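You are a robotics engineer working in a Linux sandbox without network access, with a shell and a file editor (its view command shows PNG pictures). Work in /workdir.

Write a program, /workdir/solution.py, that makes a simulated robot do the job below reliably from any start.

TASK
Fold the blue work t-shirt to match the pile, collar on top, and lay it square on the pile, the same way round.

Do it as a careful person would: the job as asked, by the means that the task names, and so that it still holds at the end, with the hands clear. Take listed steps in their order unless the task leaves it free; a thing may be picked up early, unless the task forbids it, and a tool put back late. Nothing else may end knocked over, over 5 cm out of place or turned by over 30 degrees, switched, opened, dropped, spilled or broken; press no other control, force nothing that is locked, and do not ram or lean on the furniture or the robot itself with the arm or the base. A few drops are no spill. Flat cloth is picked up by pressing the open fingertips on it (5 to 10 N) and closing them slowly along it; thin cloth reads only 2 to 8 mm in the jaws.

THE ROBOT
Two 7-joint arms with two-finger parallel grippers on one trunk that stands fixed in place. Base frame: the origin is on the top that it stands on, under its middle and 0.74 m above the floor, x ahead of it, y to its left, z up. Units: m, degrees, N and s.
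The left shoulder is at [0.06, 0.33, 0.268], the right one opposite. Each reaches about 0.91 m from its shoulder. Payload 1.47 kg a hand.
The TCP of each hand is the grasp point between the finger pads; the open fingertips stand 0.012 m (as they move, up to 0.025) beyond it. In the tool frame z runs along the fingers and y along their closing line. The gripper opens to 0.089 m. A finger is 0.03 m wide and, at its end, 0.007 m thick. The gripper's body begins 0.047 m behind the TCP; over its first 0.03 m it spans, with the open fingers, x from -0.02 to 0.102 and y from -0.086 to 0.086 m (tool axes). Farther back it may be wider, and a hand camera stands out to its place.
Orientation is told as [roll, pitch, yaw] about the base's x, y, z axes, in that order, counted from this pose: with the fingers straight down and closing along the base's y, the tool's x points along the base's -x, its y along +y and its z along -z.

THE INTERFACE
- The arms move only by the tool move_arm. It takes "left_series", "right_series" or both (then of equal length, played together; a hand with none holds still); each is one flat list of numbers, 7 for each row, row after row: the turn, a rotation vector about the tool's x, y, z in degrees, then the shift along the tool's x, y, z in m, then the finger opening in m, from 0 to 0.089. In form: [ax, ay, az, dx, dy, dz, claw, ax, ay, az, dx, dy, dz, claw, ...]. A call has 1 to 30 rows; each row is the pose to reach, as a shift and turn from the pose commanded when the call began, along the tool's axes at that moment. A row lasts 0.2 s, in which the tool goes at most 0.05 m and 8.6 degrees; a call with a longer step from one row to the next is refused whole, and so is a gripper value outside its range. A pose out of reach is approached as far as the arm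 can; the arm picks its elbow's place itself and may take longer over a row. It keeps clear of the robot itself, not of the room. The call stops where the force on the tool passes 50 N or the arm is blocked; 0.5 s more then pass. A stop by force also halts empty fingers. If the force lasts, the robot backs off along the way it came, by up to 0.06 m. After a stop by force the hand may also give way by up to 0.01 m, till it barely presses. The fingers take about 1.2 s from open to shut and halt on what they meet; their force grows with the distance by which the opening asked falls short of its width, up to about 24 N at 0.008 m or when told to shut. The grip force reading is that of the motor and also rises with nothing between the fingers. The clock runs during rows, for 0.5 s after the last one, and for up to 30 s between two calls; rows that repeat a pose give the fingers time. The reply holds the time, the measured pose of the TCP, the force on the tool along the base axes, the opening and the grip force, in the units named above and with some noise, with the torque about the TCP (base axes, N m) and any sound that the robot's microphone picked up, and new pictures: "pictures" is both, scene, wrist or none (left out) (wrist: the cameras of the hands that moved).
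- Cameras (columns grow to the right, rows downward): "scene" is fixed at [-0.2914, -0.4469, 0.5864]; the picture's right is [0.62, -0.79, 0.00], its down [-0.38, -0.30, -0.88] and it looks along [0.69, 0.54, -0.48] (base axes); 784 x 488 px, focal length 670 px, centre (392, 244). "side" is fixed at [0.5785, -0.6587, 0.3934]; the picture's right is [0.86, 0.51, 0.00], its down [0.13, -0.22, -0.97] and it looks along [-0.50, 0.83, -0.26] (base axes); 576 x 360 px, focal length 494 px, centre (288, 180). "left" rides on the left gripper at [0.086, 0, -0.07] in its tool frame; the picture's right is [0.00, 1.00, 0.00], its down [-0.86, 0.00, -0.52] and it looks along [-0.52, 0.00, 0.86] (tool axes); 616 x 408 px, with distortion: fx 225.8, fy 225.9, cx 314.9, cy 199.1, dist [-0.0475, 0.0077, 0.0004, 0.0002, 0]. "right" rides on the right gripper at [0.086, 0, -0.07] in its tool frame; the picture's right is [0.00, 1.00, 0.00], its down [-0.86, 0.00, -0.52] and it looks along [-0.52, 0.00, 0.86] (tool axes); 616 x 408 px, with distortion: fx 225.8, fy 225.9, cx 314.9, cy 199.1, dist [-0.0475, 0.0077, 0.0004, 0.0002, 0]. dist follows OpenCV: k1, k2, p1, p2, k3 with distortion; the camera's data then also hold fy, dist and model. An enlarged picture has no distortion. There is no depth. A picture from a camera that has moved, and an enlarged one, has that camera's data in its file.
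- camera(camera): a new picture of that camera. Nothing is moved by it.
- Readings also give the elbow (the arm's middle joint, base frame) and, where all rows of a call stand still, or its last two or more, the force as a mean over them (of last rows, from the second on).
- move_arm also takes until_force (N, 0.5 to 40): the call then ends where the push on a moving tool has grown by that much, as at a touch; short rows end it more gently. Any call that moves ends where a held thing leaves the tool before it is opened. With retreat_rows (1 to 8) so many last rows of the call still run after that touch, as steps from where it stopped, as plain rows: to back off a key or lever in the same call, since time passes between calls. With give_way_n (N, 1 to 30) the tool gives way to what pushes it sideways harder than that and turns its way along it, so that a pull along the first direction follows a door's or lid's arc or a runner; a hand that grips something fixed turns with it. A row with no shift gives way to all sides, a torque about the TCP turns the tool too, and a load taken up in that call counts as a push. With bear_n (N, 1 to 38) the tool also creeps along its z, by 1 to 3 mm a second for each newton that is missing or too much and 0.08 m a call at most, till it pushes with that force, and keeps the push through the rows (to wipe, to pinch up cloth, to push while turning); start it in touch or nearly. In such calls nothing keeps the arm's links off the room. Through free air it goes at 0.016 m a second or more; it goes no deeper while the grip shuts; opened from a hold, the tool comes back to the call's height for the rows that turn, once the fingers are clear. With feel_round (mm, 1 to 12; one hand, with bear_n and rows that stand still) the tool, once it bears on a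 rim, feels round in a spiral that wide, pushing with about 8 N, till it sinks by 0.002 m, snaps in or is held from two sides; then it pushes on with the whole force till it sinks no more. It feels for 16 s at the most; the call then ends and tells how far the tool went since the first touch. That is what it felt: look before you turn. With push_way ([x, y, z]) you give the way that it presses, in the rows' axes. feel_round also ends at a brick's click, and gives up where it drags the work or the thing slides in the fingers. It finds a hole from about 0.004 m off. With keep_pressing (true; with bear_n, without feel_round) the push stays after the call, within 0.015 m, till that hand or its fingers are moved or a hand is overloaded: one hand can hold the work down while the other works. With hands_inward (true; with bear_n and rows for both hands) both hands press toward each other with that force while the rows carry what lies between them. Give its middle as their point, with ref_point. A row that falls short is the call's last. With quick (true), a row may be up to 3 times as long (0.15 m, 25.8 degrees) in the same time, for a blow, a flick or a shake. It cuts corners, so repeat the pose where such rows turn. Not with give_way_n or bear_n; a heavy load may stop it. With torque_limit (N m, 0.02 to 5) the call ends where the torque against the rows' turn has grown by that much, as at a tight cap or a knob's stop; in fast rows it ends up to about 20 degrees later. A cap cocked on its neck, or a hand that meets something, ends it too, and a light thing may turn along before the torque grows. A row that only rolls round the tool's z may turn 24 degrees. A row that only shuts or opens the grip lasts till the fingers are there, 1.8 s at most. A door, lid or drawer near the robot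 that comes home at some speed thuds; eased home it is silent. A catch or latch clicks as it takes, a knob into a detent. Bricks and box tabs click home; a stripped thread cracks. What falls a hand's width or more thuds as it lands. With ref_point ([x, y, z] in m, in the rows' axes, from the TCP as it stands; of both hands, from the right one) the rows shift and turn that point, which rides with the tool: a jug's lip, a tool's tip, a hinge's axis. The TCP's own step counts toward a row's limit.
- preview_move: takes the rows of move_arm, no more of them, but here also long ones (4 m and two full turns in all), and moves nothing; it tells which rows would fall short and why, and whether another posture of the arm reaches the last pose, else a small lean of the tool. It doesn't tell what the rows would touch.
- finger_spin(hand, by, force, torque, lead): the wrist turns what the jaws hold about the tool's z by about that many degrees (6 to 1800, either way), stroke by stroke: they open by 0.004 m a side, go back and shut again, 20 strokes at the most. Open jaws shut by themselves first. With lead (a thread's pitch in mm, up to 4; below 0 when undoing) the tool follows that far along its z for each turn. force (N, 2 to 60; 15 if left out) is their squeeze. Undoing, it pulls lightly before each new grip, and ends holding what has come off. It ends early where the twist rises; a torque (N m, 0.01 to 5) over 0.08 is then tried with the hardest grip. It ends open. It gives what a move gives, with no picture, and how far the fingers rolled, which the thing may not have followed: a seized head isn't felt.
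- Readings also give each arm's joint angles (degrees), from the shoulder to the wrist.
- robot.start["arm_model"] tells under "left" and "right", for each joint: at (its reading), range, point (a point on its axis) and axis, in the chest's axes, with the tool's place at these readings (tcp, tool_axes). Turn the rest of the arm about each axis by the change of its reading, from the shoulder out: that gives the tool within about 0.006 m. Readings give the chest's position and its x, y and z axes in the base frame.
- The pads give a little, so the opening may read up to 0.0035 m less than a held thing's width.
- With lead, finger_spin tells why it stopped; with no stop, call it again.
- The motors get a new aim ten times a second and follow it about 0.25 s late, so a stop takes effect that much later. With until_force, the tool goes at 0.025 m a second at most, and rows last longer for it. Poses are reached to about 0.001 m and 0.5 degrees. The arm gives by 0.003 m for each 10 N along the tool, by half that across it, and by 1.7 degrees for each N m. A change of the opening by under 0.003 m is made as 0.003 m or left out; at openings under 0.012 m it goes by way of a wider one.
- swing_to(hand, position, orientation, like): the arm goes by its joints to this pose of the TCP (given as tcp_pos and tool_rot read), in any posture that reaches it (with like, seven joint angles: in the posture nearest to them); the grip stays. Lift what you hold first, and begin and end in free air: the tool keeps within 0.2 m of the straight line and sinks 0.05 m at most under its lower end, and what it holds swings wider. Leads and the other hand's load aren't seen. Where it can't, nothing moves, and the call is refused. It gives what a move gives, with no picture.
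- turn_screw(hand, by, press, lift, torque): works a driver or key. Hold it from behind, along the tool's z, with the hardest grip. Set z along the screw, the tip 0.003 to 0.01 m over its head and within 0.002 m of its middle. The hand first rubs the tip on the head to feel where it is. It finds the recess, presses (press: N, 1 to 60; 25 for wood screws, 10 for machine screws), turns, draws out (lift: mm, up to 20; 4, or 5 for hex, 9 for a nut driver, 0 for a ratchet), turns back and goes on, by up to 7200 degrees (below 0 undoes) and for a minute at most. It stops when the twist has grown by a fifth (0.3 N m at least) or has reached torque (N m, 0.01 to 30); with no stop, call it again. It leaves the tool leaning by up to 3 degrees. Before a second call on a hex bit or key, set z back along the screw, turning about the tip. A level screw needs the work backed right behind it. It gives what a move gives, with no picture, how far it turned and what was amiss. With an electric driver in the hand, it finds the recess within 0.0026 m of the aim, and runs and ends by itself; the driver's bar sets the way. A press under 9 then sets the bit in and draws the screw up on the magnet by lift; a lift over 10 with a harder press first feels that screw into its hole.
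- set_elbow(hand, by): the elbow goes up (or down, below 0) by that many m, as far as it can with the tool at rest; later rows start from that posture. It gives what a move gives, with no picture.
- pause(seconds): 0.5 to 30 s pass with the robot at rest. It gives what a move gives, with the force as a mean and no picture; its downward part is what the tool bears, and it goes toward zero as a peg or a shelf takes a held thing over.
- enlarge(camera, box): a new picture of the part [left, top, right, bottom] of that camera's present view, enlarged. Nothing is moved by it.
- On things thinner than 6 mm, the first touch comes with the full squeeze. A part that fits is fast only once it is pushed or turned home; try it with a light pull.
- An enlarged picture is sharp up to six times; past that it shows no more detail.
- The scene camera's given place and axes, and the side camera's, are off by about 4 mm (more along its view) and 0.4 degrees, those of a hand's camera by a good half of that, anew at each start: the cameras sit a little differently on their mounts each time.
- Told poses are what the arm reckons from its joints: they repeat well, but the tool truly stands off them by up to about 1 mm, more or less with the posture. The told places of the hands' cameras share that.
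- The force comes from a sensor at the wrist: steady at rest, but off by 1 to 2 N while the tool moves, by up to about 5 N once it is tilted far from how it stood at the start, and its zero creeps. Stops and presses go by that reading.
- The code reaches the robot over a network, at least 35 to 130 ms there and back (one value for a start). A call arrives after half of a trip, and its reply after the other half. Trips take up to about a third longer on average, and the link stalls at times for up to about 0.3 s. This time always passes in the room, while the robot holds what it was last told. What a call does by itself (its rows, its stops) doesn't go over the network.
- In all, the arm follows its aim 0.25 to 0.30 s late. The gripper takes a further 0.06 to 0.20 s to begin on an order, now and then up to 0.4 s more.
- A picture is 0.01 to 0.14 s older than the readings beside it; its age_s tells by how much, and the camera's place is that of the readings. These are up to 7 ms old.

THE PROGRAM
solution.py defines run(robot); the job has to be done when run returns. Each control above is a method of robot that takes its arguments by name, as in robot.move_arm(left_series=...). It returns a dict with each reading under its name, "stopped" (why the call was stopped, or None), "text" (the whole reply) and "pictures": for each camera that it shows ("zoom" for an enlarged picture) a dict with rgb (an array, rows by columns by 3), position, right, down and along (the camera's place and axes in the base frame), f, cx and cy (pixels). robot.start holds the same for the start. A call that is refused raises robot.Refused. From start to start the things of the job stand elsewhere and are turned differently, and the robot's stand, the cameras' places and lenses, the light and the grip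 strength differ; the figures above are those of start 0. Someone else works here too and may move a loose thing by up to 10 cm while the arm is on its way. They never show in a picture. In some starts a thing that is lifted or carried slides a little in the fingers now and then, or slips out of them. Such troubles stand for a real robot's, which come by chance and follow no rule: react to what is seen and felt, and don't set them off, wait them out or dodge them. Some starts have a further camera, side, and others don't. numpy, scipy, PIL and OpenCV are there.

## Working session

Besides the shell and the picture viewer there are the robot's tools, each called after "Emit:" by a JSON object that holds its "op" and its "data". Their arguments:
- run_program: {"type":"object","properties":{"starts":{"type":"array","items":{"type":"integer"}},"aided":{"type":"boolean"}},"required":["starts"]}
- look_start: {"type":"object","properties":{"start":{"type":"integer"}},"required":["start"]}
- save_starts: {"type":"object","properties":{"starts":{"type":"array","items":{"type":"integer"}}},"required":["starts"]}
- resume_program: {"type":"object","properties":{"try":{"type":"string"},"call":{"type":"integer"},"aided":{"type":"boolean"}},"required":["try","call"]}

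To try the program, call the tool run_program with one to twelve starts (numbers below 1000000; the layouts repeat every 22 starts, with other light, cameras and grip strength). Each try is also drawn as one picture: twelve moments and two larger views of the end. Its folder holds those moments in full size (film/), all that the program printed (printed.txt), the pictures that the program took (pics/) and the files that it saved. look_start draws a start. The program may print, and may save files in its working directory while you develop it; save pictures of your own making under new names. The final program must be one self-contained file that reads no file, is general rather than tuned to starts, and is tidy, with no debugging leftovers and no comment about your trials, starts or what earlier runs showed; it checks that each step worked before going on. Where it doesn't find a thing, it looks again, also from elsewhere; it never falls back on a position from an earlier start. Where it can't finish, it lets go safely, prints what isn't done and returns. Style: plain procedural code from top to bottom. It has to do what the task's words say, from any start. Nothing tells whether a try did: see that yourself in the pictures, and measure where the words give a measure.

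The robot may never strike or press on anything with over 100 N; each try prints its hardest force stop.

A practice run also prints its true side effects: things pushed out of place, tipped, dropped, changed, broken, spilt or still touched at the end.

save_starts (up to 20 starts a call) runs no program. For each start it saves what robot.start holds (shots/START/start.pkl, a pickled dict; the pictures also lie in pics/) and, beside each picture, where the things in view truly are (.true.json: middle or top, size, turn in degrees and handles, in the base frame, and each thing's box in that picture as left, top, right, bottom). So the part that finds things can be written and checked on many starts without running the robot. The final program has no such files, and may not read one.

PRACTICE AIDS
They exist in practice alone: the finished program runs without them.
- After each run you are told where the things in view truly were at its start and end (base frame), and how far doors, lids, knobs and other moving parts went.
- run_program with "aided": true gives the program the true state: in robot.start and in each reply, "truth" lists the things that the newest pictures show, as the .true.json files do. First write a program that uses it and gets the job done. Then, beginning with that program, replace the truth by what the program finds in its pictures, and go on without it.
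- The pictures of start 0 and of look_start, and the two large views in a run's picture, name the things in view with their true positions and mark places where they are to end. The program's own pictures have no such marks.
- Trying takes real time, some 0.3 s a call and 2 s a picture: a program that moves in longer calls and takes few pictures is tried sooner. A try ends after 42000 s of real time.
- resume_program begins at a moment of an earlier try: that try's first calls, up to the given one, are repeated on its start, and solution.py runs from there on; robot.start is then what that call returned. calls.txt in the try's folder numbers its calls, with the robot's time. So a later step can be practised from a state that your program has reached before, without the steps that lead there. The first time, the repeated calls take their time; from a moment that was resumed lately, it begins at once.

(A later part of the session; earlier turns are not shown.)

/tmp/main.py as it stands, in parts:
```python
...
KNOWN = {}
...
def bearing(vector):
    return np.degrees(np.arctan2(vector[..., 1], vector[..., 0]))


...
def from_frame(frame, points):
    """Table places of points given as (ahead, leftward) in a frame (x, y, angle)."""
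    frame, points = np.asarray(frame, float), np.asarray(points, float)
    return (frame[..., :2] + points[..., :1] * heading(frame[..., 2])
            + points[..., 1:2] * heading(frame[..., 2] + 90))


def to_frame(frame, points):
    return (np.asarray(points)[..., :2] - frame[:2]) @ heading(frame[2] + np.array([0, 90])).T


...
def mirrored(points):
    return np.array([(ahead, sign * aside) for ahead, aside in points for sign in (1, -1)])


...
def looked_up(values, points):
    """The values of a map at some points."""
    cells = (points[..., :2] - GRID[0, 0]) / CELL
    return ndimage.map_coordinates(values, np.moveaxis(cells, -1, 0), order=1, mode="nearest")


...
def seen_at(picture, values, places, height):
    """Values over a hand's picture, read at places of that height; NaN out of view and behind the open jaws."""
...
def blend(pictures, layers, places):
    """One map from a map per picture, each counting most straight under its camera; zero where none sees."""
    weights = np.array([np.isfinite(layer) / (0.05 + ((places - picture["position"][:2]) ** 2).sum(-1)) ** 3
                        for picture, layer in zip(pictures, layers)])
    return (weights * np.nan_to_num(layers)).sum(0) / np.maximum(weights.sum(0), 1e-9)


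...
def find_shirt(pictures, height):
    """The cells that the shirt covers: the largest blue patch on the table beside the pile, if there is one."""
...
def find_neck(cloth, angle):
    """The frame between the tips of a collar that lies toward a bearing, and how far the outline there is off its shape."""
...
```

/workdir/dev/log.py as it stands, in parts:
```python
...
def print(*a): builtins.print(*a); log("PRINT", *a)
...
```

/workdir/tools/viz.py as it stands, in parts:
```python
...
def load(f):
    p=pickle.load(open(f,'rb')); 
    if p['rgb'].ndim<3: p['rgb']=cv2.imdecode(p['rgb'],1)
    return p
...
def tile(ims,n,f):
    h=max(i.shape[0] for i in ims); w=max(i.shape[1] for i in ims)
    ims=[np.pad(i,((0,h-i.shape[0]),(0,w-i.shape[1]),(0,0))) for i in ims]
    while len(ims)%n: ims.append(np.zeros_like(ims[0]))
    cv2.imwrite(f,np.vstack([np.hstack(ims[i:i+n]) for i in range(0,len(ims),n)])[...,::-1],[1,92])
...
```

```bash
cd /workdir && cat tools/firsts.py tools/flats.py tools/tops.py tools/replan.py tools/sub.py tools/resume.py tools/logs.sh; cat tools/plantest.py tools/strips.py tools/packs.py
```

```text
# shirts after the first lay, in the frame of the hem
exec(open('/workdir/tools/off.py').read())
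ims=[]; num=lambda s:np.array(re.findall(r'-?\d+\.?\d*',s),float)
step=sys.argv[2] if len(sys.argv)>2 else 'lay_flat'
for d in sorted(sum([glob.glob('runs/'+a) for a in sys.argv[1].split(',')],[])):
    fs=sorted(glob.glob(d+'/s*%s_*T.pkl'%step)); pr=[(f,g) for f,g in zip(fs,fs[1:]) if 'leftT' in f and 'rightT' in g]
    if not pr: continue
    P=list(map(viz.load,pr[0])); KNOWN.update(P[0]['known']); c=find_shirt(P,.004)
    t=[t for p in P for t in p['truth'] or [] if t['name'].startswith('blue')][0]
    oc=np.array(t['own_corners']); a=bearing(oc[0]-oc[1])-90; F=np.array([*t['neck'][:2],a])
    N,mis=find_neck(c,a)
    res=.0025; U=from_frame(F,np.stack(np.meshgrid(np.arange(.1,-.48,-res),np.arange(.37,-.37,-res),indexing='ij'),-1))
    im=np.dstack([blend(P,[seen_at(p,p['rgb'][...,k]*1.,U,.008) for p in P],U) for k in range(3)]); im=np.uint8(np.clip(255*(im/255)**.8,0,255)).copy()
    px=lambda q:np.int32((np.array([.1,.37])-q)/res)[::-1]
    for k,Q in enumerate(t['own_corners']+[t['neck']]): q=px(to_frame(F,Q)); cv2.circle(im,q,2,(255,0,0),-1); cv2.putText(im,'0123N'[k],q+[3,0],0,.4,(255,0,0),1)
    for q in from_frame(N,mirrored([(0,.074)])): cv2.circle(im,px(to_frame(F,q)),3,(0,255,0),1)
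    ims.append(viz.label(im,d[5:].replace('_start',' ')+' m%.1f d%d a%d'%(mis*1000,1000*to_frame(N,t['neck'])[1],wrapped(N[2]-a))))
viz.tile(ims,6,'view/b.jpg')
# flat shirts before the side fold, in the neck's frame, with the true cuffs and the pinch
exec(open('/workdir/tools/off.py').read())
ims=[]; num=lambda s:np.array(re.findall(r'-?\d+\.?\d*',s),float)
for d in sorted(sum([glob.glob('runs/'+a) for a in sys.argv[1].split(',')],[])):
    fs=sorted(glob.glob(d+'/s*fold_sides_*T.pkl')); pr=[(f,g) for f,g in zip(fs,fs[1:]) if 'leftT' in f and 'rightT' in g]
    if not pr: continue
    P=list(map(viz.load,pr[0])); KNOWN.update(P[0]['known']); c=find_shirt(P,.004)
    L=open(d+'/log.txt').read(); L=L[L.index('== fold_sides'):]
    m=re.search(r'find_neck \(array\(([^\)]*)',L); m2=re.search(r'pinched([^\n]*)',L)
    if not m or not m2: continue
    F=num(m.group(1)); v=num(m2.group(1)); pin=to_frame(F,v[:6].reshape(2,3)); held=np.sign(pin[:,1].mean())
    t=[t for p in P for t in p['truth'] or [] if t['name'].startswith('blue')][0]
    pts=to_frame(F,GRID[c]); 
    st=[t for f in sorted(glob.glob(d+'/s*lay_on_pile_*T.pkl'))[:3] for t in pickle.load(open(f,'rb'))['truth'] or [] if t['name'].startswith('blue')]
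    out=[]
    for k in (2,3):
        q=to_frame(F,t['own_corners'][k]); sg=np.sign(q[1]); ext=[(sg*pts[:,1])[np.abs(pts[:,0]-a)<.004].max() for a in (-.06,-.1,-.14)]
        s=''
        if st:
            T=st[0]; G=np.array([*T['neck'][:2],bearing(np.array(T['neck'])-T['centre'])]); s=np.int32(1000*to_frame(G,T['own_corners'][k])*[1,sg])
        out.append('%s %5d%4d z%2d ext %s -> %-12s'%('HELD' if sg==held else 'laid',q[0]*1000,abs(q[1])*1000,t['own_corners'][k][2]*1000,np.int32(np.array(ext)*1000),s))
    print(d[5:].replace('start',''),*sorted(out))
    res=.002; U=from_frame(F,np.stack(np.meshgrid(np.arange(.05,-.3,-res),np.arange(.36,-.36,-res),indexing='ij'),-1))
    im=np.dstack([blend(P,[seen_at(p,p['rgb'][...,k]*1.,U,.008) for p in P],U) for k in range(3)]); im=np.uint8(np.clip(255*(im/255)**.8,0,255)).copy()
    px=lambda q:np.int32((np.array([.05,.36])-q)/res)[::-1]
    for k,Q in enumerate(t['own_corners']+[t['neck']]): q=px(to_frame(F,Q)); cv2.circle(im,q,2,(255,0,0),-1); cv2.putText(im,'0123N'[k],q+[3,0],0,.4,(255,0,0),1)
    for q in pin: cv2.circle(im,px(q),4,(0,255,0),1)
    ims.append(viz.label(im,d[5:].replace('_start',' ')))
viz.tile(ims,5,'view/b.jpg')
# one row per run: blended top views at each look
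exec(open('/workdir/tools/off.py').read())
rows=[]; res=float(sys.argv[2]) if len(sys.argv)>2 else .003; pat=sys.argv[3] if len(sys.argv)>3 else ''
for d in sorted(sum([glob.glob('runs/'+p) for p in sys.argv[1].split(',')],[])):
    fs=[f for f in sorted(glob.glob(d+'/s*T.pkl')) if 'survey' not in f and re.search(pat,f)]; ims=[]
    for f,g in zip(fs,fs[1:]):
        if 'leftT' in f and 'rightT' in g:
            P=[viz.load(f),viz.load(g)]; KNOWN.update(P[0]['known'])
            c=find_shirt(P,.006); c=np.array([.3,0]) if c is None else (GRID[c].min(0)+GRID[c].max(0))/2
            U=np.stack(np.meshgrid(np.arange(.38,-.38,-res),np.arange(.45,-.45,-res),indexing='ij'),-1)+c
            im=np.dstack([blend(P,[seen_at(p,p['rgb'][...,k]*1.,U,.006) for p in P],U) for k in range(3)])
            im=np.uint8(np.clip(255*(im/255)**.8,0,255)).copy()
            for t in P[0]['truth'] or P[1]['truth'] or []:
                if t['name'].startswith('blue'):
                    for k,Q in enumerate(t['own_corners']+[t['neck']]):
                        q=np.int32((c+[.38,.45]-Q[:2])/res)[::-1]; cv2.circle(im,q,2,(255,0,0),-1); cv2.putText(im,'0123N'[k],q+[3,0],0,.4,(255,0,0),1)
            ims.append(viz.label(im,d.split('start')[1]+' '+os.path.basename(f)[1:-10]))
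    rows.append(ims)
n=int(sys.argv[4]) if len(sys.argv)>4 else 0
if n: viz.tile(sum(rows,[]),n,'view/b.jpg')
else:
    n=max(map(len,rows)); viz.tile(sum([r+[np.zeros((1,1,3),np.uint8)]*(n-len(r)) for r in rows],[]),n,'view/b.jpg')
# redo the planning of one step offline from a run's pictures: replan(run, step) -> plans
__name__='x'
exec(open('/workdir/tools/plantest.py').read())
class Got(Exception): pass
def restore(d,step):
    start(int(d.split('start')[1])); n=re.search(r'\[(\d+) \d+\] == '+step,open(f'runs/{d}/log.txt').read()).group(1)
    k,sp,_=pickle.load(open(f'runs/{d}/known_{n}.pk','rb')); KNOWN.update(k,space=np.float64(sp))
def replan(d,step):
    global overview,approach,measure_pile
    restore(d,step); fs=sorted(glob.glob(f'runs/{d}/s*_{step}_*T.pkl')); f,g=[(f,g) for f,g in zip(fs,fs[1:]) if 'leftT' in f and 'rightT' in g][0]
    overview=lambda look:[viz.load(f),viz.load(g)]; measure_pile=lambda:0
    def approach(plans,cloth): raise Got(plans)
    try: globals()[step]()
    except Got as e: return e.args[0]
def nearest(q):
    for i in (0,1):
        b=balls_of(i,q[None,i])[0]; D=np.linalg.norm(b[4:,None]-STAND_BALLS[:,:3],axis=-1)-RADII[4:,None]-STAND_BALLS[:,3]; a,c=np.unravel_index(D.argmin(),D.shape)
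        E=np.linalg.norm(b[11:,None]-b[:5],axis=-1)-RADII[11:,None]-RADII[:5]; e,f=np.unravel_index(E.argmin(),E.shape)
        print('   ',HANDS[i],q[i].round(),'ball',a+4,b[a+4],'stand',STAND_BALLS[c],'%.3f'%D.min(),'self',e+11,f,'%.3f'%E.min())
def sub(f,*pairs):
    f=f if '/' in f else 'src/'+f
    s=open(f).read()
    for a,b in zip(pairs[::2],pairs[1::2]):
        if isinstance(a,tuple): i=s.index(a[0]); j=s.index(a[1],i) if a[1] else len(s); s=s[:i]+b+s[j:]
        else:
            assert a in s,(f,a); s=s.replace(a,b)
    open(f,'w').write(s)
# writes dev/x_resume.py with the known state of some tries at the start of a step: resume.py STEP 025/33 ...
import sys,re,pickle,base64,zlib,numpy as np
step=sys.argv[1]; S={}
for s in sys.argv[2:]:
    d='runs/'+s.replace('/','_start'); n=re.search(r'\[(\d+) \d+\] == '+step,open(d+'/log.txt').read()).group(1)
    k,sp,_=pickle.load(open(f'{d}/known_{n}.pk','rb')); L=open(d+'/log.txt').read(); t=tuple(map(float,re.findall(r'-?\d+\.?\d*',re.findall(r'  at ([^\n]*?) err',L[:L.index('== '+step)])[-1])))
    S[t]=(k,np.int16(np.round(np.float64(sp[::4,::4])*2000))); print(d,'call',n,t)
open('dev/x_resume.py','w').write('''
import base64, zlib
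STATES = pickle.loads(zlib.decompress(base64.b64decode(%r)))
def experiment(robot):
    k, sp = STATES[min(STATES, key=lambda t: np.abs(np.reshape(t, (2, 3)) - [robot.start[h + "_tcp_pos"] for h in HANDS])[:, :2].sum())]
    KNOWN.update(k, robot=robot, reply=robot.start, plan=None, space=ndimage.map_coordinates(sp / 2000., np.indices(GRID.shape[:2]) / 4, order=1, mode="nearest"))
    DEV["cams"] = ["scene", "side"]
    try: _call("camera", camera="side")
    except Exception: DEV["cams"] = ["scene"]
    steps = ["open_hem", "lay_flat", "fold_sides", "lay_on_pile", "check_pile"]
    try:
        for s in steps[steps.index(%r):]: globals()[s]()
    except Setback as e:
        print(e); stand_back(); withdraw()
'''%(base64.b64encode(zlib.compress(pickle.dumps(S))),step))
for d in /workdir/runs/$1; do echo "=== $(basename $d)"; grep -v "^ \|^$\|every row is\|shortfall 0.0$\|Traceback\|find_table\|find_pile\|-> .* None" $d/log.txt | sed 's/np.float64//g; s/np.int64//g; s/array//g; s/  */ /g; s/\b0\././g' | grep -Ev "${2:-NOTHING}" | cut -c1-230; done
exec(open('/workdir/tools/off.py').read())
TR=pickle.load(open('dev/truth.pkl','rb')); start(0)
TA=dict(A=(.138,-.187,90),B=(.303,-.173,135),b=(.236,-.17,135),C=(.26,.185,90),D=(.238,.11,90))
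LAY={0:('A',.188,-.59,87),6:('A',.192,-.576,84),10:('A',.142,-.569,91),1:('B',.596,-.427,127),5:('B',.547,-.457,142),9:('B',.641,-.33,134),11:('B',.582,-.392,129),12:('B',.559,-.438,128),15:('b',.558,-.352,140),16:('b',.528,-.394,124),18:('B',.578,-.427,131),19:('B',.563,-.407,139),21:('B',.54,-.445,123),
2:('C',.234,.57,-94),7:('C',.22,.58,-90),17:('C',.26,.58,-87),3:('D',.36,-.25,96),4:('D',.36,-.254,90),8:('D',.35,-.26,99),13:('D',.36,-.25,83),14:('D',.36,-.23,87),20:('D',.35,-.24,98)}
def setup(s):
    k,x,y,a=LAY[s]; KNOWN['table']=np.array(TA[k],float); KNOWN['pile']=np.array([x,y,wrapped(a+90)],float)
    KNOWN['space']=find_space(pics('015_start%d'%dict(A=0,B=5,b=16,C=2,D=3)[k],'s00[1-4]_*'))
NAMES=sum([[h+n for n in ['tip']*3+['level']+['twist']*2+['lean']*3+['lim%d'%i for i in range(1,8)]+['reg']*2+['low%d'%i for i in range(23)]+['edge%d'%i for i in range(4,23)]+['stand%d'%i for i in range(4,23)]+['self%d'%i for i in range(11,23)]] for h in 'LR'],[])+['stretch']+['cross%d'%i for i in range(23)]
def balls_of(i,q):
    pl,tu,_,_=arm_chain(i,q); return pl[:,RIDES_ON]+np.einsum('nbij,bj->nbi',tu[:,RIDES_ON],KNOWN['arms'][i]['balls'])
def fine(run): return np.concatenate([run[:-1]+t*np.diff(run,axis=0) for t in (0,.25,.5,.75,1)])
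def gap(a,ra,b,rb): return (np.linalg.norm(a[:,:,None]-b[:,None],axis=-1)-ra[:,None]-rb).min()
def room_gap(run):
    T=KNOWN['table']; p=to_frame(T,KNOWN['pile'][:2]); su=np.sign(p[0]); sv=np.sign(heading(KNOWN['pile'][2])@heading(T[2]+90))
    r=RADII; w=[];c=[]; BB=[]; st=[]
    for i in (0,1):
        b3=balls_of(i,fine(run)[:,i]); BB.append(b3); b=to_frame(T,b3)*[su,sv]; st+=[gap(b3[:,4:],r[4:],STAND_BALLS[None,:,:3],STAND_BALLS[:,3]),gap(b3[:,11:],r[11:],b3[:,:5],r[:5])]
        w.append((.62-b[...,0]-r).min()); c.append((np.hypot(np.maximum(b[...,0]+.4,0),np.maximum(.38-b[...,1],0))-r).min())
    return round(min(w),3),round(min(c),3),'body',round(min(st),3),'arms',round(gap(BB[0],r,BB[1],r),3)
def real(run):
    out=[run[0].copy()]
    for a,b in zip(run,run[1:]):
        Q=np.repeat(out[-1][None],4,0)
        for i in (0,1):
            _,_,tp,tl=arm_chain(i,np.array([a[i],b[i]])); q=out[-1][i]; S=Slerp([0,1],Rotation.from_matrix(tl))
            for k,t in enumerate((.25,.5,.75,1)):
                T=S(t).as_matrix(); P=tp[0]+t*(tp[1]-tp[0])
                for _ in range(2):
                    pl,tu,tip,tool=[x[0] for x in arm_chain(i,q[None])]; ax=np.einsum('kij,kj->ki',tu,KNOWN['arms'][i]['axis'])
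                    J=np.c_[np.cross(ax,tip-pl),ax].T; q=q+np.degrees(J.T@np.linalg.solve(J@J.T+1e-4*np.eye(6),np.r_[P-tip,Rotation.from_matrix(T@tool.T).as_rotvec()]))
                Q[k,i]=q
        out+=list(Q)
    return np.array(out)[::4]
def realinfo(run):
    r=real(run); return 'dq %d hard %.1f'%(np.abs(r-run).max(),crowding(r,0))+' '+' '.join(x if isinstance(x,str) else '%.3f'%x for x in room_gap(r))
_route=route; route=lambda *a:dict(_route(*a),frame=a[5])
def report(name,routes,tries,verbose=False):
    t=time.process_time(); P=ranked(routes,tries); p=P[0]; run=p['run']; aims=np.concatenate(list(p['aims'].values())); F=faults(run,aims,1)**2
    top=sorted([(F[:,j].sum(),NAMES[j],F[:,j].argmax()) for j in range(F.shape[1])])[::-1][:4]
    err=max(np.linalg.norm(held_point(*arm_chain(i,run[:,i])[2:])-aims[:,i,:3],axis=1)[aims[:,i,5]>=100].max() for i in (0,1))
    W=[way_up(p[k][0]) for k in ('hover','away')]
    print(' ',name,'%.0fs'%(time.process_time()-t),[round(p['cost']) for p in P],'price %.0f'%p['price'],p['frame'],'err %.3f'%err,realinfo(run),' '.join('%s@%d:%.0f'%(n,k,v) for v,n,k in top if v>2),
          *['WAY '+realinfo(w) for w in (W[0][::-1],W[1]) if crowding(real(w),.3)>.2 or min(room_gap(real(w))[:2])<.015],flush=True)
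    if verbose: print(np.c_[run[:,0],run[:,1],F.sum(1)].round().astype(int))
    return p
def strip_of(p,flat):
    f=p['frame']; sh=np.argmin(to_frame(flat,p['aims']['hover'][0])[:,0]); return moved(f,(0,0),90*np.sign(to_frame(f,p['aims']['away'][0][sh])[1]))
if __name__=='__main__':
  for s in map(int,sys.argv[2].split(',')):
    setup(s); print(s,LAY[s]); w=sys.argv[1]; v='v' in w
    oc=np.array(TR[s]['blue work t-shirt'][s]['own_corners'])[2:,:2]; ends=left_first(oc+(oc[::-1]-oc)*.04)
    R=sleeve_routes(ends,180 if abs(KNOWN['pile'][2])>90 else 0); f1=(report('P1',R,30,v) if '1' in w else R[0])['frame']
    R=hem_routes(hands_at(f1,.02,.425),0 if heading(KNOWN['pile'][2])[0]<0 else 180)
    f2=(report('P2',R,15,v) if '2' in w else R[0])['frame']
    if not set(w)&set('34'): continue
    oc_=[]; _oc=globals().get('_oc',onward_cost); onward_cost=lambda c:(oc_.append((c,_oc(c))),oc_[-1][1])[1]
    R=strip_routes([from_frame(f2,[(.05,k*.118),(.32,k*.125)]) for k in (-1,1)],(.26,.26))
    print('   strips',*[(c.round(2).tolist(),round(o)) for (c,o) in oc_])
    p=report('P3',R,30,v)
    if '4' in w: report('P4',pile_routes(moved(strip_of(p,f2),(-.04,0))),60,v)
# strips in the lettering's frame: half widths, pinches; picture in view/b.jpg
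exec(open('/workdir/tools/off.py').read())
ims=[]; A=np.array([-.39,-.33,-.22,-.112,0,.1,.16]); print('stations',A)
for d in sorted(sum([glob.glob('runs/'+a) for a in sys.argv[1].split(',')],[])):
    fs=sorted(glob.glob(d+'/s*lay_on_pile_*T.pkl')); pr=[(f,g) for f,g in zip(fs,fs[1:]) if 'leftT' in f and 'rightT' in g]
    if not pr: continue
    P=list(map(viz.load,pr[0])); KNOWN.update(P[0]['known']); c=find_shirt(P,.008); F=find_print(P,depth_in(c)>.02,.012)
    if F is None: continue
    L=open(d+'/log.txt').read(); num=lambda s:np.array(re.findall(r'-?\d+\.?\d*',s),float)
    m=re.search(r'== lay_on_pile.*?pinched([^\n]*)',L,re.S); v=num(m.group(1)) if m else np.zeros(8); pin=to_frame(F,v[:6].reshape(2,3))
    h=num((['0 '*6]+re.findall(r'  at ([^\n]*?) err',L[:L.index('== lay_on_pile')]))[-1]).reshape(2,3); held=np.sign(to_frame(F,h)[:,1].mean())
    for sg in (1,-1):
        e=[sg*to_frame(F,edge_along(c,from_frame(F,(a,0)),F[2]+90*sg))[1] for a in A]; k=np.argmax(sg*pin[:,1])
        print(d[5:].replace('start','') if sg>0 else ' '*6,'held' if sg==held else 'laid',np.int32(np.round(np.array(e)*1000)),'pinch %3d w %.1f'%(1000*sg*pin[k,1],v[6+k]),'THIN' if 0<v[6+k]<5.2 else '')
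    res=.002; U=from_frame(F,np.stack(np.meshgrid(np.arange(.29,-.47,-res),np.arange(.2,-.2,-res),indexing='ij'),-1))
    im=np.dstack([blend(P,[seen_at(p,p['rgb'][...,k]*1.,U,.008) for p in P],U) for k in range(3)]); im=np.uint8(np.clip(255*(im/255)**.8,0,255)).copy()
    px=lambda q:np.int32((np.array([.29,.2])-q)/res)[::-1]
    for t in P[0]['truth'] or P[1]['truth'] or []:
        if t['name'].startswith('blue'):
            for k,Q in enumerate(t['own_corners']+[t['neck']]): q=px(to_frame(F,Q)); cv2.circle(im,q,2,(255,0,0),-1); cv2.putText(im,'0123N'[k],q+[3,0],0,.4,(255,0,0),1)
    for q,w in zip(pin,v[6:]): cv2.circle(im,px(q),4,(255,255,0) if w<5.2 else (0,255,0),1)
    for q in to_frame(F,h): cv2.drawMarker(im,px(q),(255,255,255),0,7)
    ims.append(viz.label(im,d[5:].replace('_start',' ')))
viz.tile(ims,8,'view/b.jpg')
# per run: pile before / pack after in the pile's frame, then oblique zooms
exec(open('/workdir/tools/off.py').read())
ims=[]; S=int(sys.argv[2]) if len(sys.argv)>2 else 380; N=int(sys.argv[3]) if len(sys.argv)>3 else 4
def raw(p,U,h):
    r=np.concatenate([U,np.full(U.shape[:-1]+(1,),h)],-1)-p['position']; d=r@p['along']
    return cv2.remap(p['rgb'],np.float32(p['cx']+p['f']*(r@p['right'])/d-.5),np.float32(p['cy']+p.get('fy',p['f'])*(r@p['down'])/d-.5),cv2.INTER_AREA)
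for d in sorted(sum([glob.glob('runs/'+p) for p in sys.argv[1].split(',')],[])):
    fs=sorted(glob.glob(d+'/s*pack*zoom.pkl')); groups=[]
    for f in fs:
        n=int(os.path.basename(f)[1:4])
        if not groups or n>last+1: groups.append([])
        groups[-1].append(f); last=n
    if len(sys.argv)>4: groups=groups[-int(sys.argv[4]):]
    for g in groups:
        P=[viz.load(f) for f in g]; pile=P[0]['known']['pile']; P.sort(key=lambda p:np.linalg.norm(p['position'][:2]-pile[:2]))
        res=.46/S; L=np.stack(np.meshgrid(*[np.arange(S)*-res+.23]*2,indexing='ij'),-1)
        im=np.uint8(255*(raw(P[0],from_frame(pile,L),.072)/255)**.75).copy(); px=lambda q:np.int32((.23-np.array(q))/res)[::-1]
        cv2.rectangle(im,px((.18,.14)),px((-.18,-.14)),(255,0,0),1)
        for t in P[0]['truth'] or []:
            if t['name'].startswith('blue'):
                for k,Q in enumerate(t['own_corners']+[t['neck']]): q=px(to_frame(pile,Q)); cv2.circle(im,q,2,(255,0,0),-1); cv2.putText(im,'0123N'[k],q+[3,0],0,.4,(255,0,0),1)
        row=[viz.label(im,d.split('/')[1].replace('_start',' ')+' '+os.path.basename(g[0])[:4])]
        for p in P[1:N]: s=S/max(p['rgb'].shape[:2]); row.append(np.uint8(255*(cv2.resize(p['rgb'],None,fx=s,fy=s,interpolation=cv2.INTER_AREA)/255)**.75))
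        ims+=row+[np.zeros((1,1,3),np.uint8)]*(N-len(row))
viz.tile(ims,N*(4//N),'view/a.jpg')
```

View /workdir/view/b.jpg

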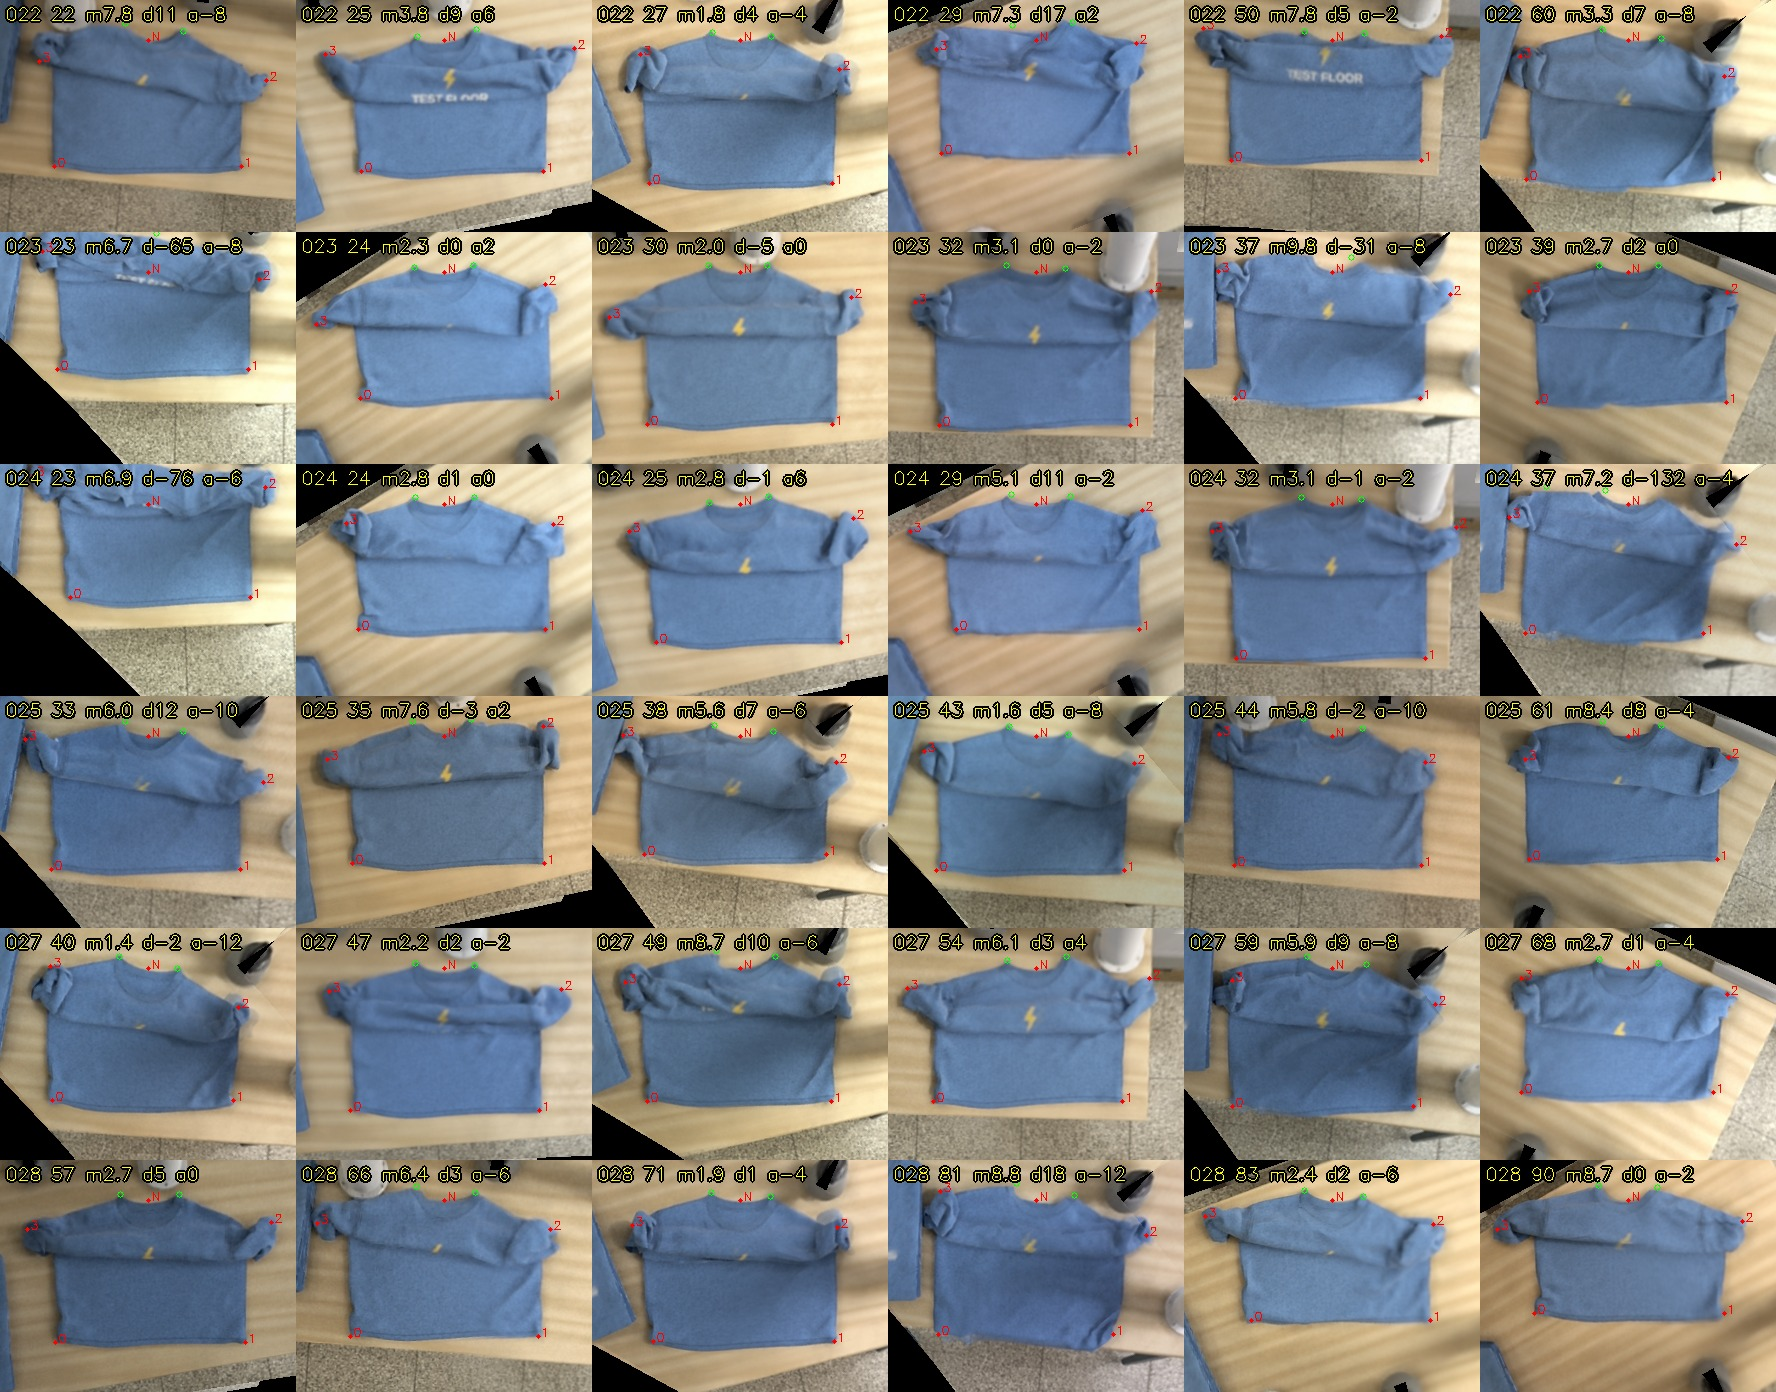

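```bash
cd /workdir && cp view/b.jpg view/after_p1.jpg && time python3 tools/firsts.py '022*,023*,024*,025*,027*,028*' fold_sides; cat tools/off.py tools/viz.py
```

```text
import sys,time,pickle,os,glob; sys.path.insert(0,'/workdir/tools')
os.environ['OPENBLAS_NUM_THREADS']='1'; os.environ['OMP_NUM_THREADS']='1'
import viz
exec(''.join(open(f).read() for f in sorted(glob.glob('/workdir/src/*.py'))))
np.set_printoptions(linewidth=200,suppress=True,precision=3)
class _R:
    class Refused(Exception): pass
def start(s=0):
    r=_R(); r.start=pickle.load(open(f'/workdir/shots/{s%22}/start.pkl','rb')); begin(r)
def pics(d,pat): return [viz.load(f) for f in sorted(glob.glob(f'/workdir/runs/{d}/{pat}.pkl'))]
def surveyed(d):
    start(int(d.split('start')[1])); P=pics(d,'s00[1-4]_survey*')
    KNOWN['table']=find_table(P)[0]; KNOWN['space']=find_space(P); KNOWN['pile']=find_pile(P)[0]; return P
import pickle, numpy as np, cv2, glob
def load(f):
    p=pickle.load(open(f,'rb')); 
    if p['rgb'].ndim<3: p['rgb']=cv2.imdecode(p['rgb'],1)
    return p
def project(p,P):
    d=np.asarray(P)-p['position']; z=d@p['along']; x=(d@p['right'])/np.maximum(z,1e-6); y=(d@p['down'])/np.maximum(z,1e-6)
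    bad=(z<=0.01)|(x*x+y*y>4)
    if 'dist' in p:
        k1,k2,p1,p2,k3=p['dist']; r=np.minimum(x*x+y*y,9); g=1+k1*r+k2*r*r+k3*r**3
        x,y=x*g+2*p1*x*y+p2*(r+2*x*x), y*g+p1*(r+2*y*y)+2*p2*x*y
    u=p['cx']+p['f']*x; v=p['cy']+p.get('fy',p['f'])*y
    return np.where(bad,-1e4,u),np.where(bad,-1e4,v)
def ortho(p,x0=-0.45,x1=1.0,y0=-0.9,y1=0.9,res=0.004,z=0.0,grid=0.1):
    X,Y=np.meshgrid(np.arange(x1,x0,-res),np.arange(y1,y0,-res),indexing='ij')
    u,v=project(p,np.stack([X,Y,np.full_like(X,z)],-1))
    im=cv2.remap(p['rgb'],(u-.5).astype('f4'),(v-.5).astype('f4'),cv2.INTER_CUBIC)
    if grid:
        for x in np.arange(np.ceil(x0/grid)*grid,x1,grid):
            for y in np.arange(np.ceil(y0/grid)*grid,y1,grid):
                cv2.circle(im,(int(round((y1-y)/res)),int(round((x1-x)/res))),2 if abs(x)<1e-6 or abs(y)<1e-6 else 1,(255,0,0),-1)
    return im
def tile(ims,n,f):
    h=max(i.shape[0] for i in ims); w=max(i.shape[1] for i in ims)
    ims=[np.pad(i,((0,h-i.shape[0]),(0,w-i.shape[1]),(0,0))) for i in ims]
    while len(ims)%n: ims.append(np.zeros_like(ims[0]))
    cv2.imwrite(f,np.vstack([np.hstack(ims[i:i+n]) for i in range(0,len(ims),n)])[...,::-1],[1,92])
def label(im,t):
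    im=np.ascontiguousarray(im); cv2.putText(im,str(t),(5,20),0,.6,(0,0,0),4); cv2.putText(im,str(t),(5,20),0,.6,(255,255,0),1); return im
def marks(p,im=None,s=1):
    im=p['rgb'].copy() if im is None else im
    for t in p.get('truth') or []:
        if t['name'].startswith('blue'):
            for k,P in enumerate(t['own_corners']+[t['neck']]):
                u,v=project(p,np.array(P)); c=(int(u*s),int(v*s))
                cv2.circle(im,c,3,(255,0,0),-1); cv2.putText(im,'0123N'[k],(c[0]+4,c[1]),0,.5,(255,0,0),1)
    return im
real	0m16.638s
user	0m15.294s
sys	0m0.496s
```

View /workdir/view/b.jpg

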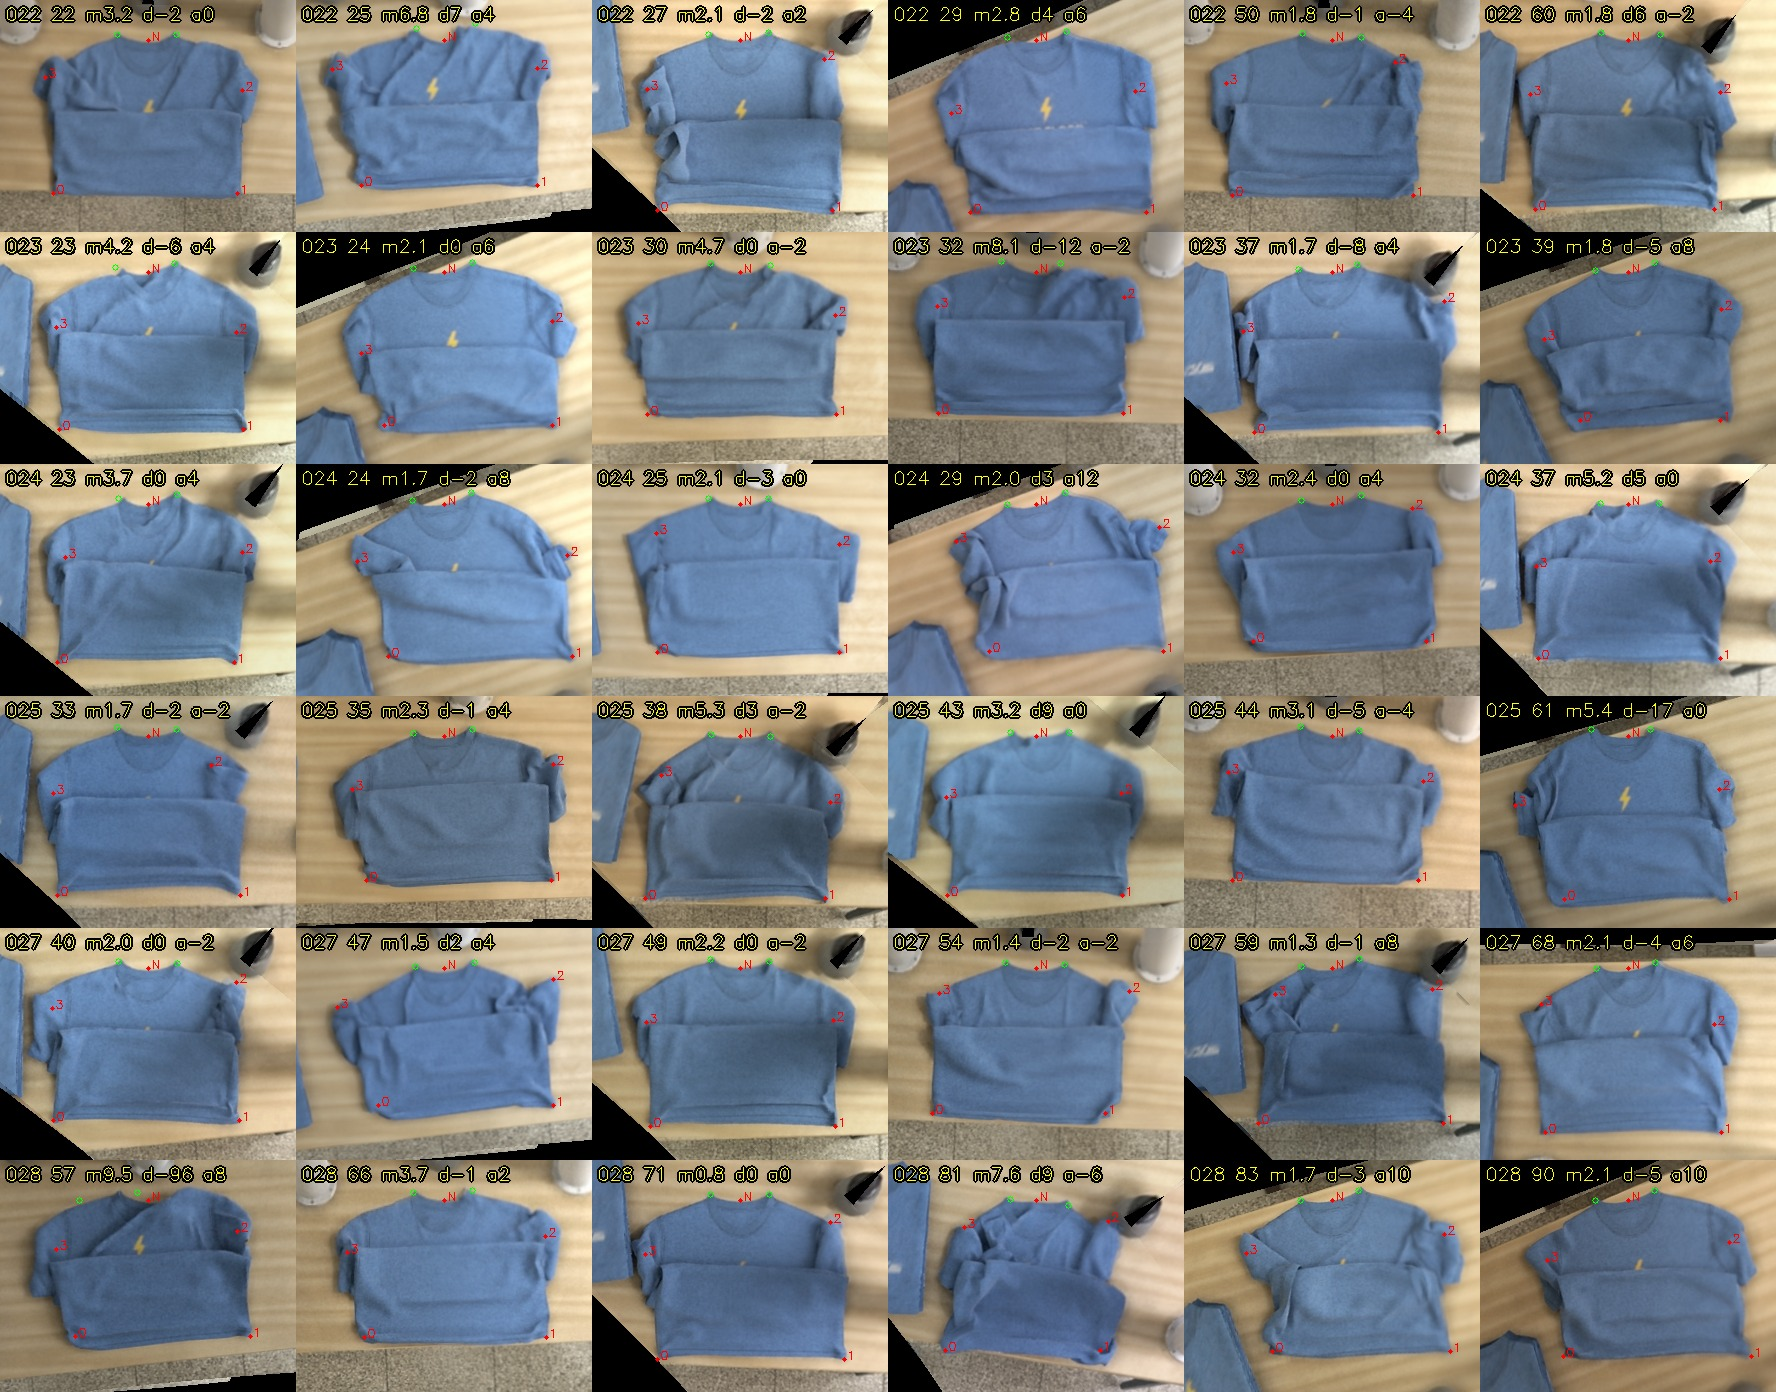

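```bash
cd /workdir && cat > tools/cache.py <<'E'
# cache of flat states (after P1: 'lay_flat', after P2: 'fold_sides') with truth
exec(open('/workdir/tools/off.py').read())
out=[]
for step in ('lay_flat','fold_sides'):
  for d in sorted(sum([glob.glob('runs/'+a) for a in sys.argv[1].split(',')],[])):
    fs=sorted(glob.glob(d+'/s*%s_*T.pkl'%step)); pr=[(f,g) for f,g in zip(fs,fs[1:]) if 'leftT' in f and 'rightT' in g]
    for n,fg in enumerate(pr):
        P=list(map(viz.load,fg)); KNOWN.update(P[0]['known']); c=find_shirt(P,.004)
        t=[t for p in P for t in p['truth'] or [] if t['name'].startswith('blue')]
        if c is None or not t: continue
        out.append(dict(name=d[5:].replace('_start',' ')+step[0]+(str(n) if n else ''),files=fg,known=P[0]['known'],mask=np.packbits(c),truth=t[0]))
pickle.dump(out,open('dev/flats.pk','wb')); print(len(out),[o['name'] for o in out])
E
python3 tools/cache.py '020*,021*,022*,023*,024*,025*,027*,028*'
cat > tools/necks.py <<'E'
# collar outlines: necks.py REGEX
exec(open('/workdir/tools/off.py').read())
ims=[]
for o in pickle.load(open('dev/flats.pk','rb')):
    if not re.search(sys.argv[1],o['name']): continue
    P=list(map(viz.load,o['files'])); KNOWN.update(o['known']); c=find_shirt(P,.004); t=o['truth']
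    oc=np.array(t['own_corners']); a=bearing(oc[0]-oc[1])-90; F=np.array([*t['neck'][:2],a])
    N,mis=find_neck(c,a)
    res=.0015; U=from_frame(F,np.stack(np.meshgrid(np.arange(.09,-.17,-res),np.arange(.24,-.24,-res),indexing='ij'),-1))
    im=np.dstack([blend(P,[seen_at(p,p['rgb'][...,k]*1.,U,.004) for p in P],U) for k in range(3)]); im=np.uint8(np.clip(255*(im/255)**.8,0,255)).copy()
    m=np.uint8(looked_up(c*1.,U)>.5); cv2.drawContours(im,cv2.findContours(m,0,1)[0],-1,(255,255,0),1)
    px=lambda q:np.int32((np.array([.09,.24])-q)/res)[::-1]
    cv2.circle(im,px(to_frame(F,t['neck'])),2,(255,0,0),-1)
    for q in from_frame(N,mirrored([(0,.074)])): cv2.circle(im,px(to_frame(F,q)),3,(0,255,0),1)
    cv2.putText(im,o['name']+' m%.1f d%d z%d'%(mis*1000,1000*to_frame(N,t['neck'])[1],1000*t['neck'][2]),(3,165),0,.5,(255,255,255),1)
    ims.append(im)
viz.tile(ims,6,'view/b.jpg')
E
python3 tools/necks.py 'l$'
```

```text
117 ['020 27l', '020 45l', '020 46l', '020 50l', '020 52l', '020 60l', '021 22l', '021 27l', '021 29l', '021 46l', '021 50l', '021 60l', '022 22l', '022 25l', '022 27l', '022 29l', '022 50l', '022 60l', '023 23l', '023 24l', '023 30l', '023 32l', '023 37l', '023 39l', '023 39l1', '023 39l2', '024 23l', '024 23l1', '024 23l2', '024 23l3', '024 23l4', '024 24l', '024 25l', '024 29l', '024 32l', '024 37l', '025 33l', '025 35l', '025 38l', '025 43l', '025 44l', '025 61l', '027 40l', '027 47l', '027 47l1', '027 49l', '027 54l', '027 59l', '027 68l', '028 57l', '028 57l1', '028 57l2', '028 57l3', '028 57l4', '028 66l', '028 71l', '028 81l', '028 81l1', '028 81l2', '028 81l3', '028 83l', '028 90l', '020 27f', '020 45f', '020 46f', '020 50f', '020 52f', '020 60f', '021 22f', '021 27f', '021 29f', '021 50f', '021 60f', '022 22f', '022 25f', '022 27f', '022 29f',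 '022 50f', '022 60f', '023 23f', '023 24f', '023 30f', '023 32f', '023 37f', '023 39f', '024 23f', '024 23f1', '024 23f2', '024 24f', '024 25f', '024 29f', '024 32f', '024 37f', '025 33f', '025 35f', '025 38f', '025 43f', '025 44f', '025 61f', '027 40f', '027 47f', '027 49f', '027 54f', '027 59f', '027 68f', '028 57f', '028 57f1', '028 57f2', '028 57f3', '028 57f4', '028 66f', '028 71f', '028 81f', '028 81f1', '028 81f2', '028 83f', '028 90f']
```

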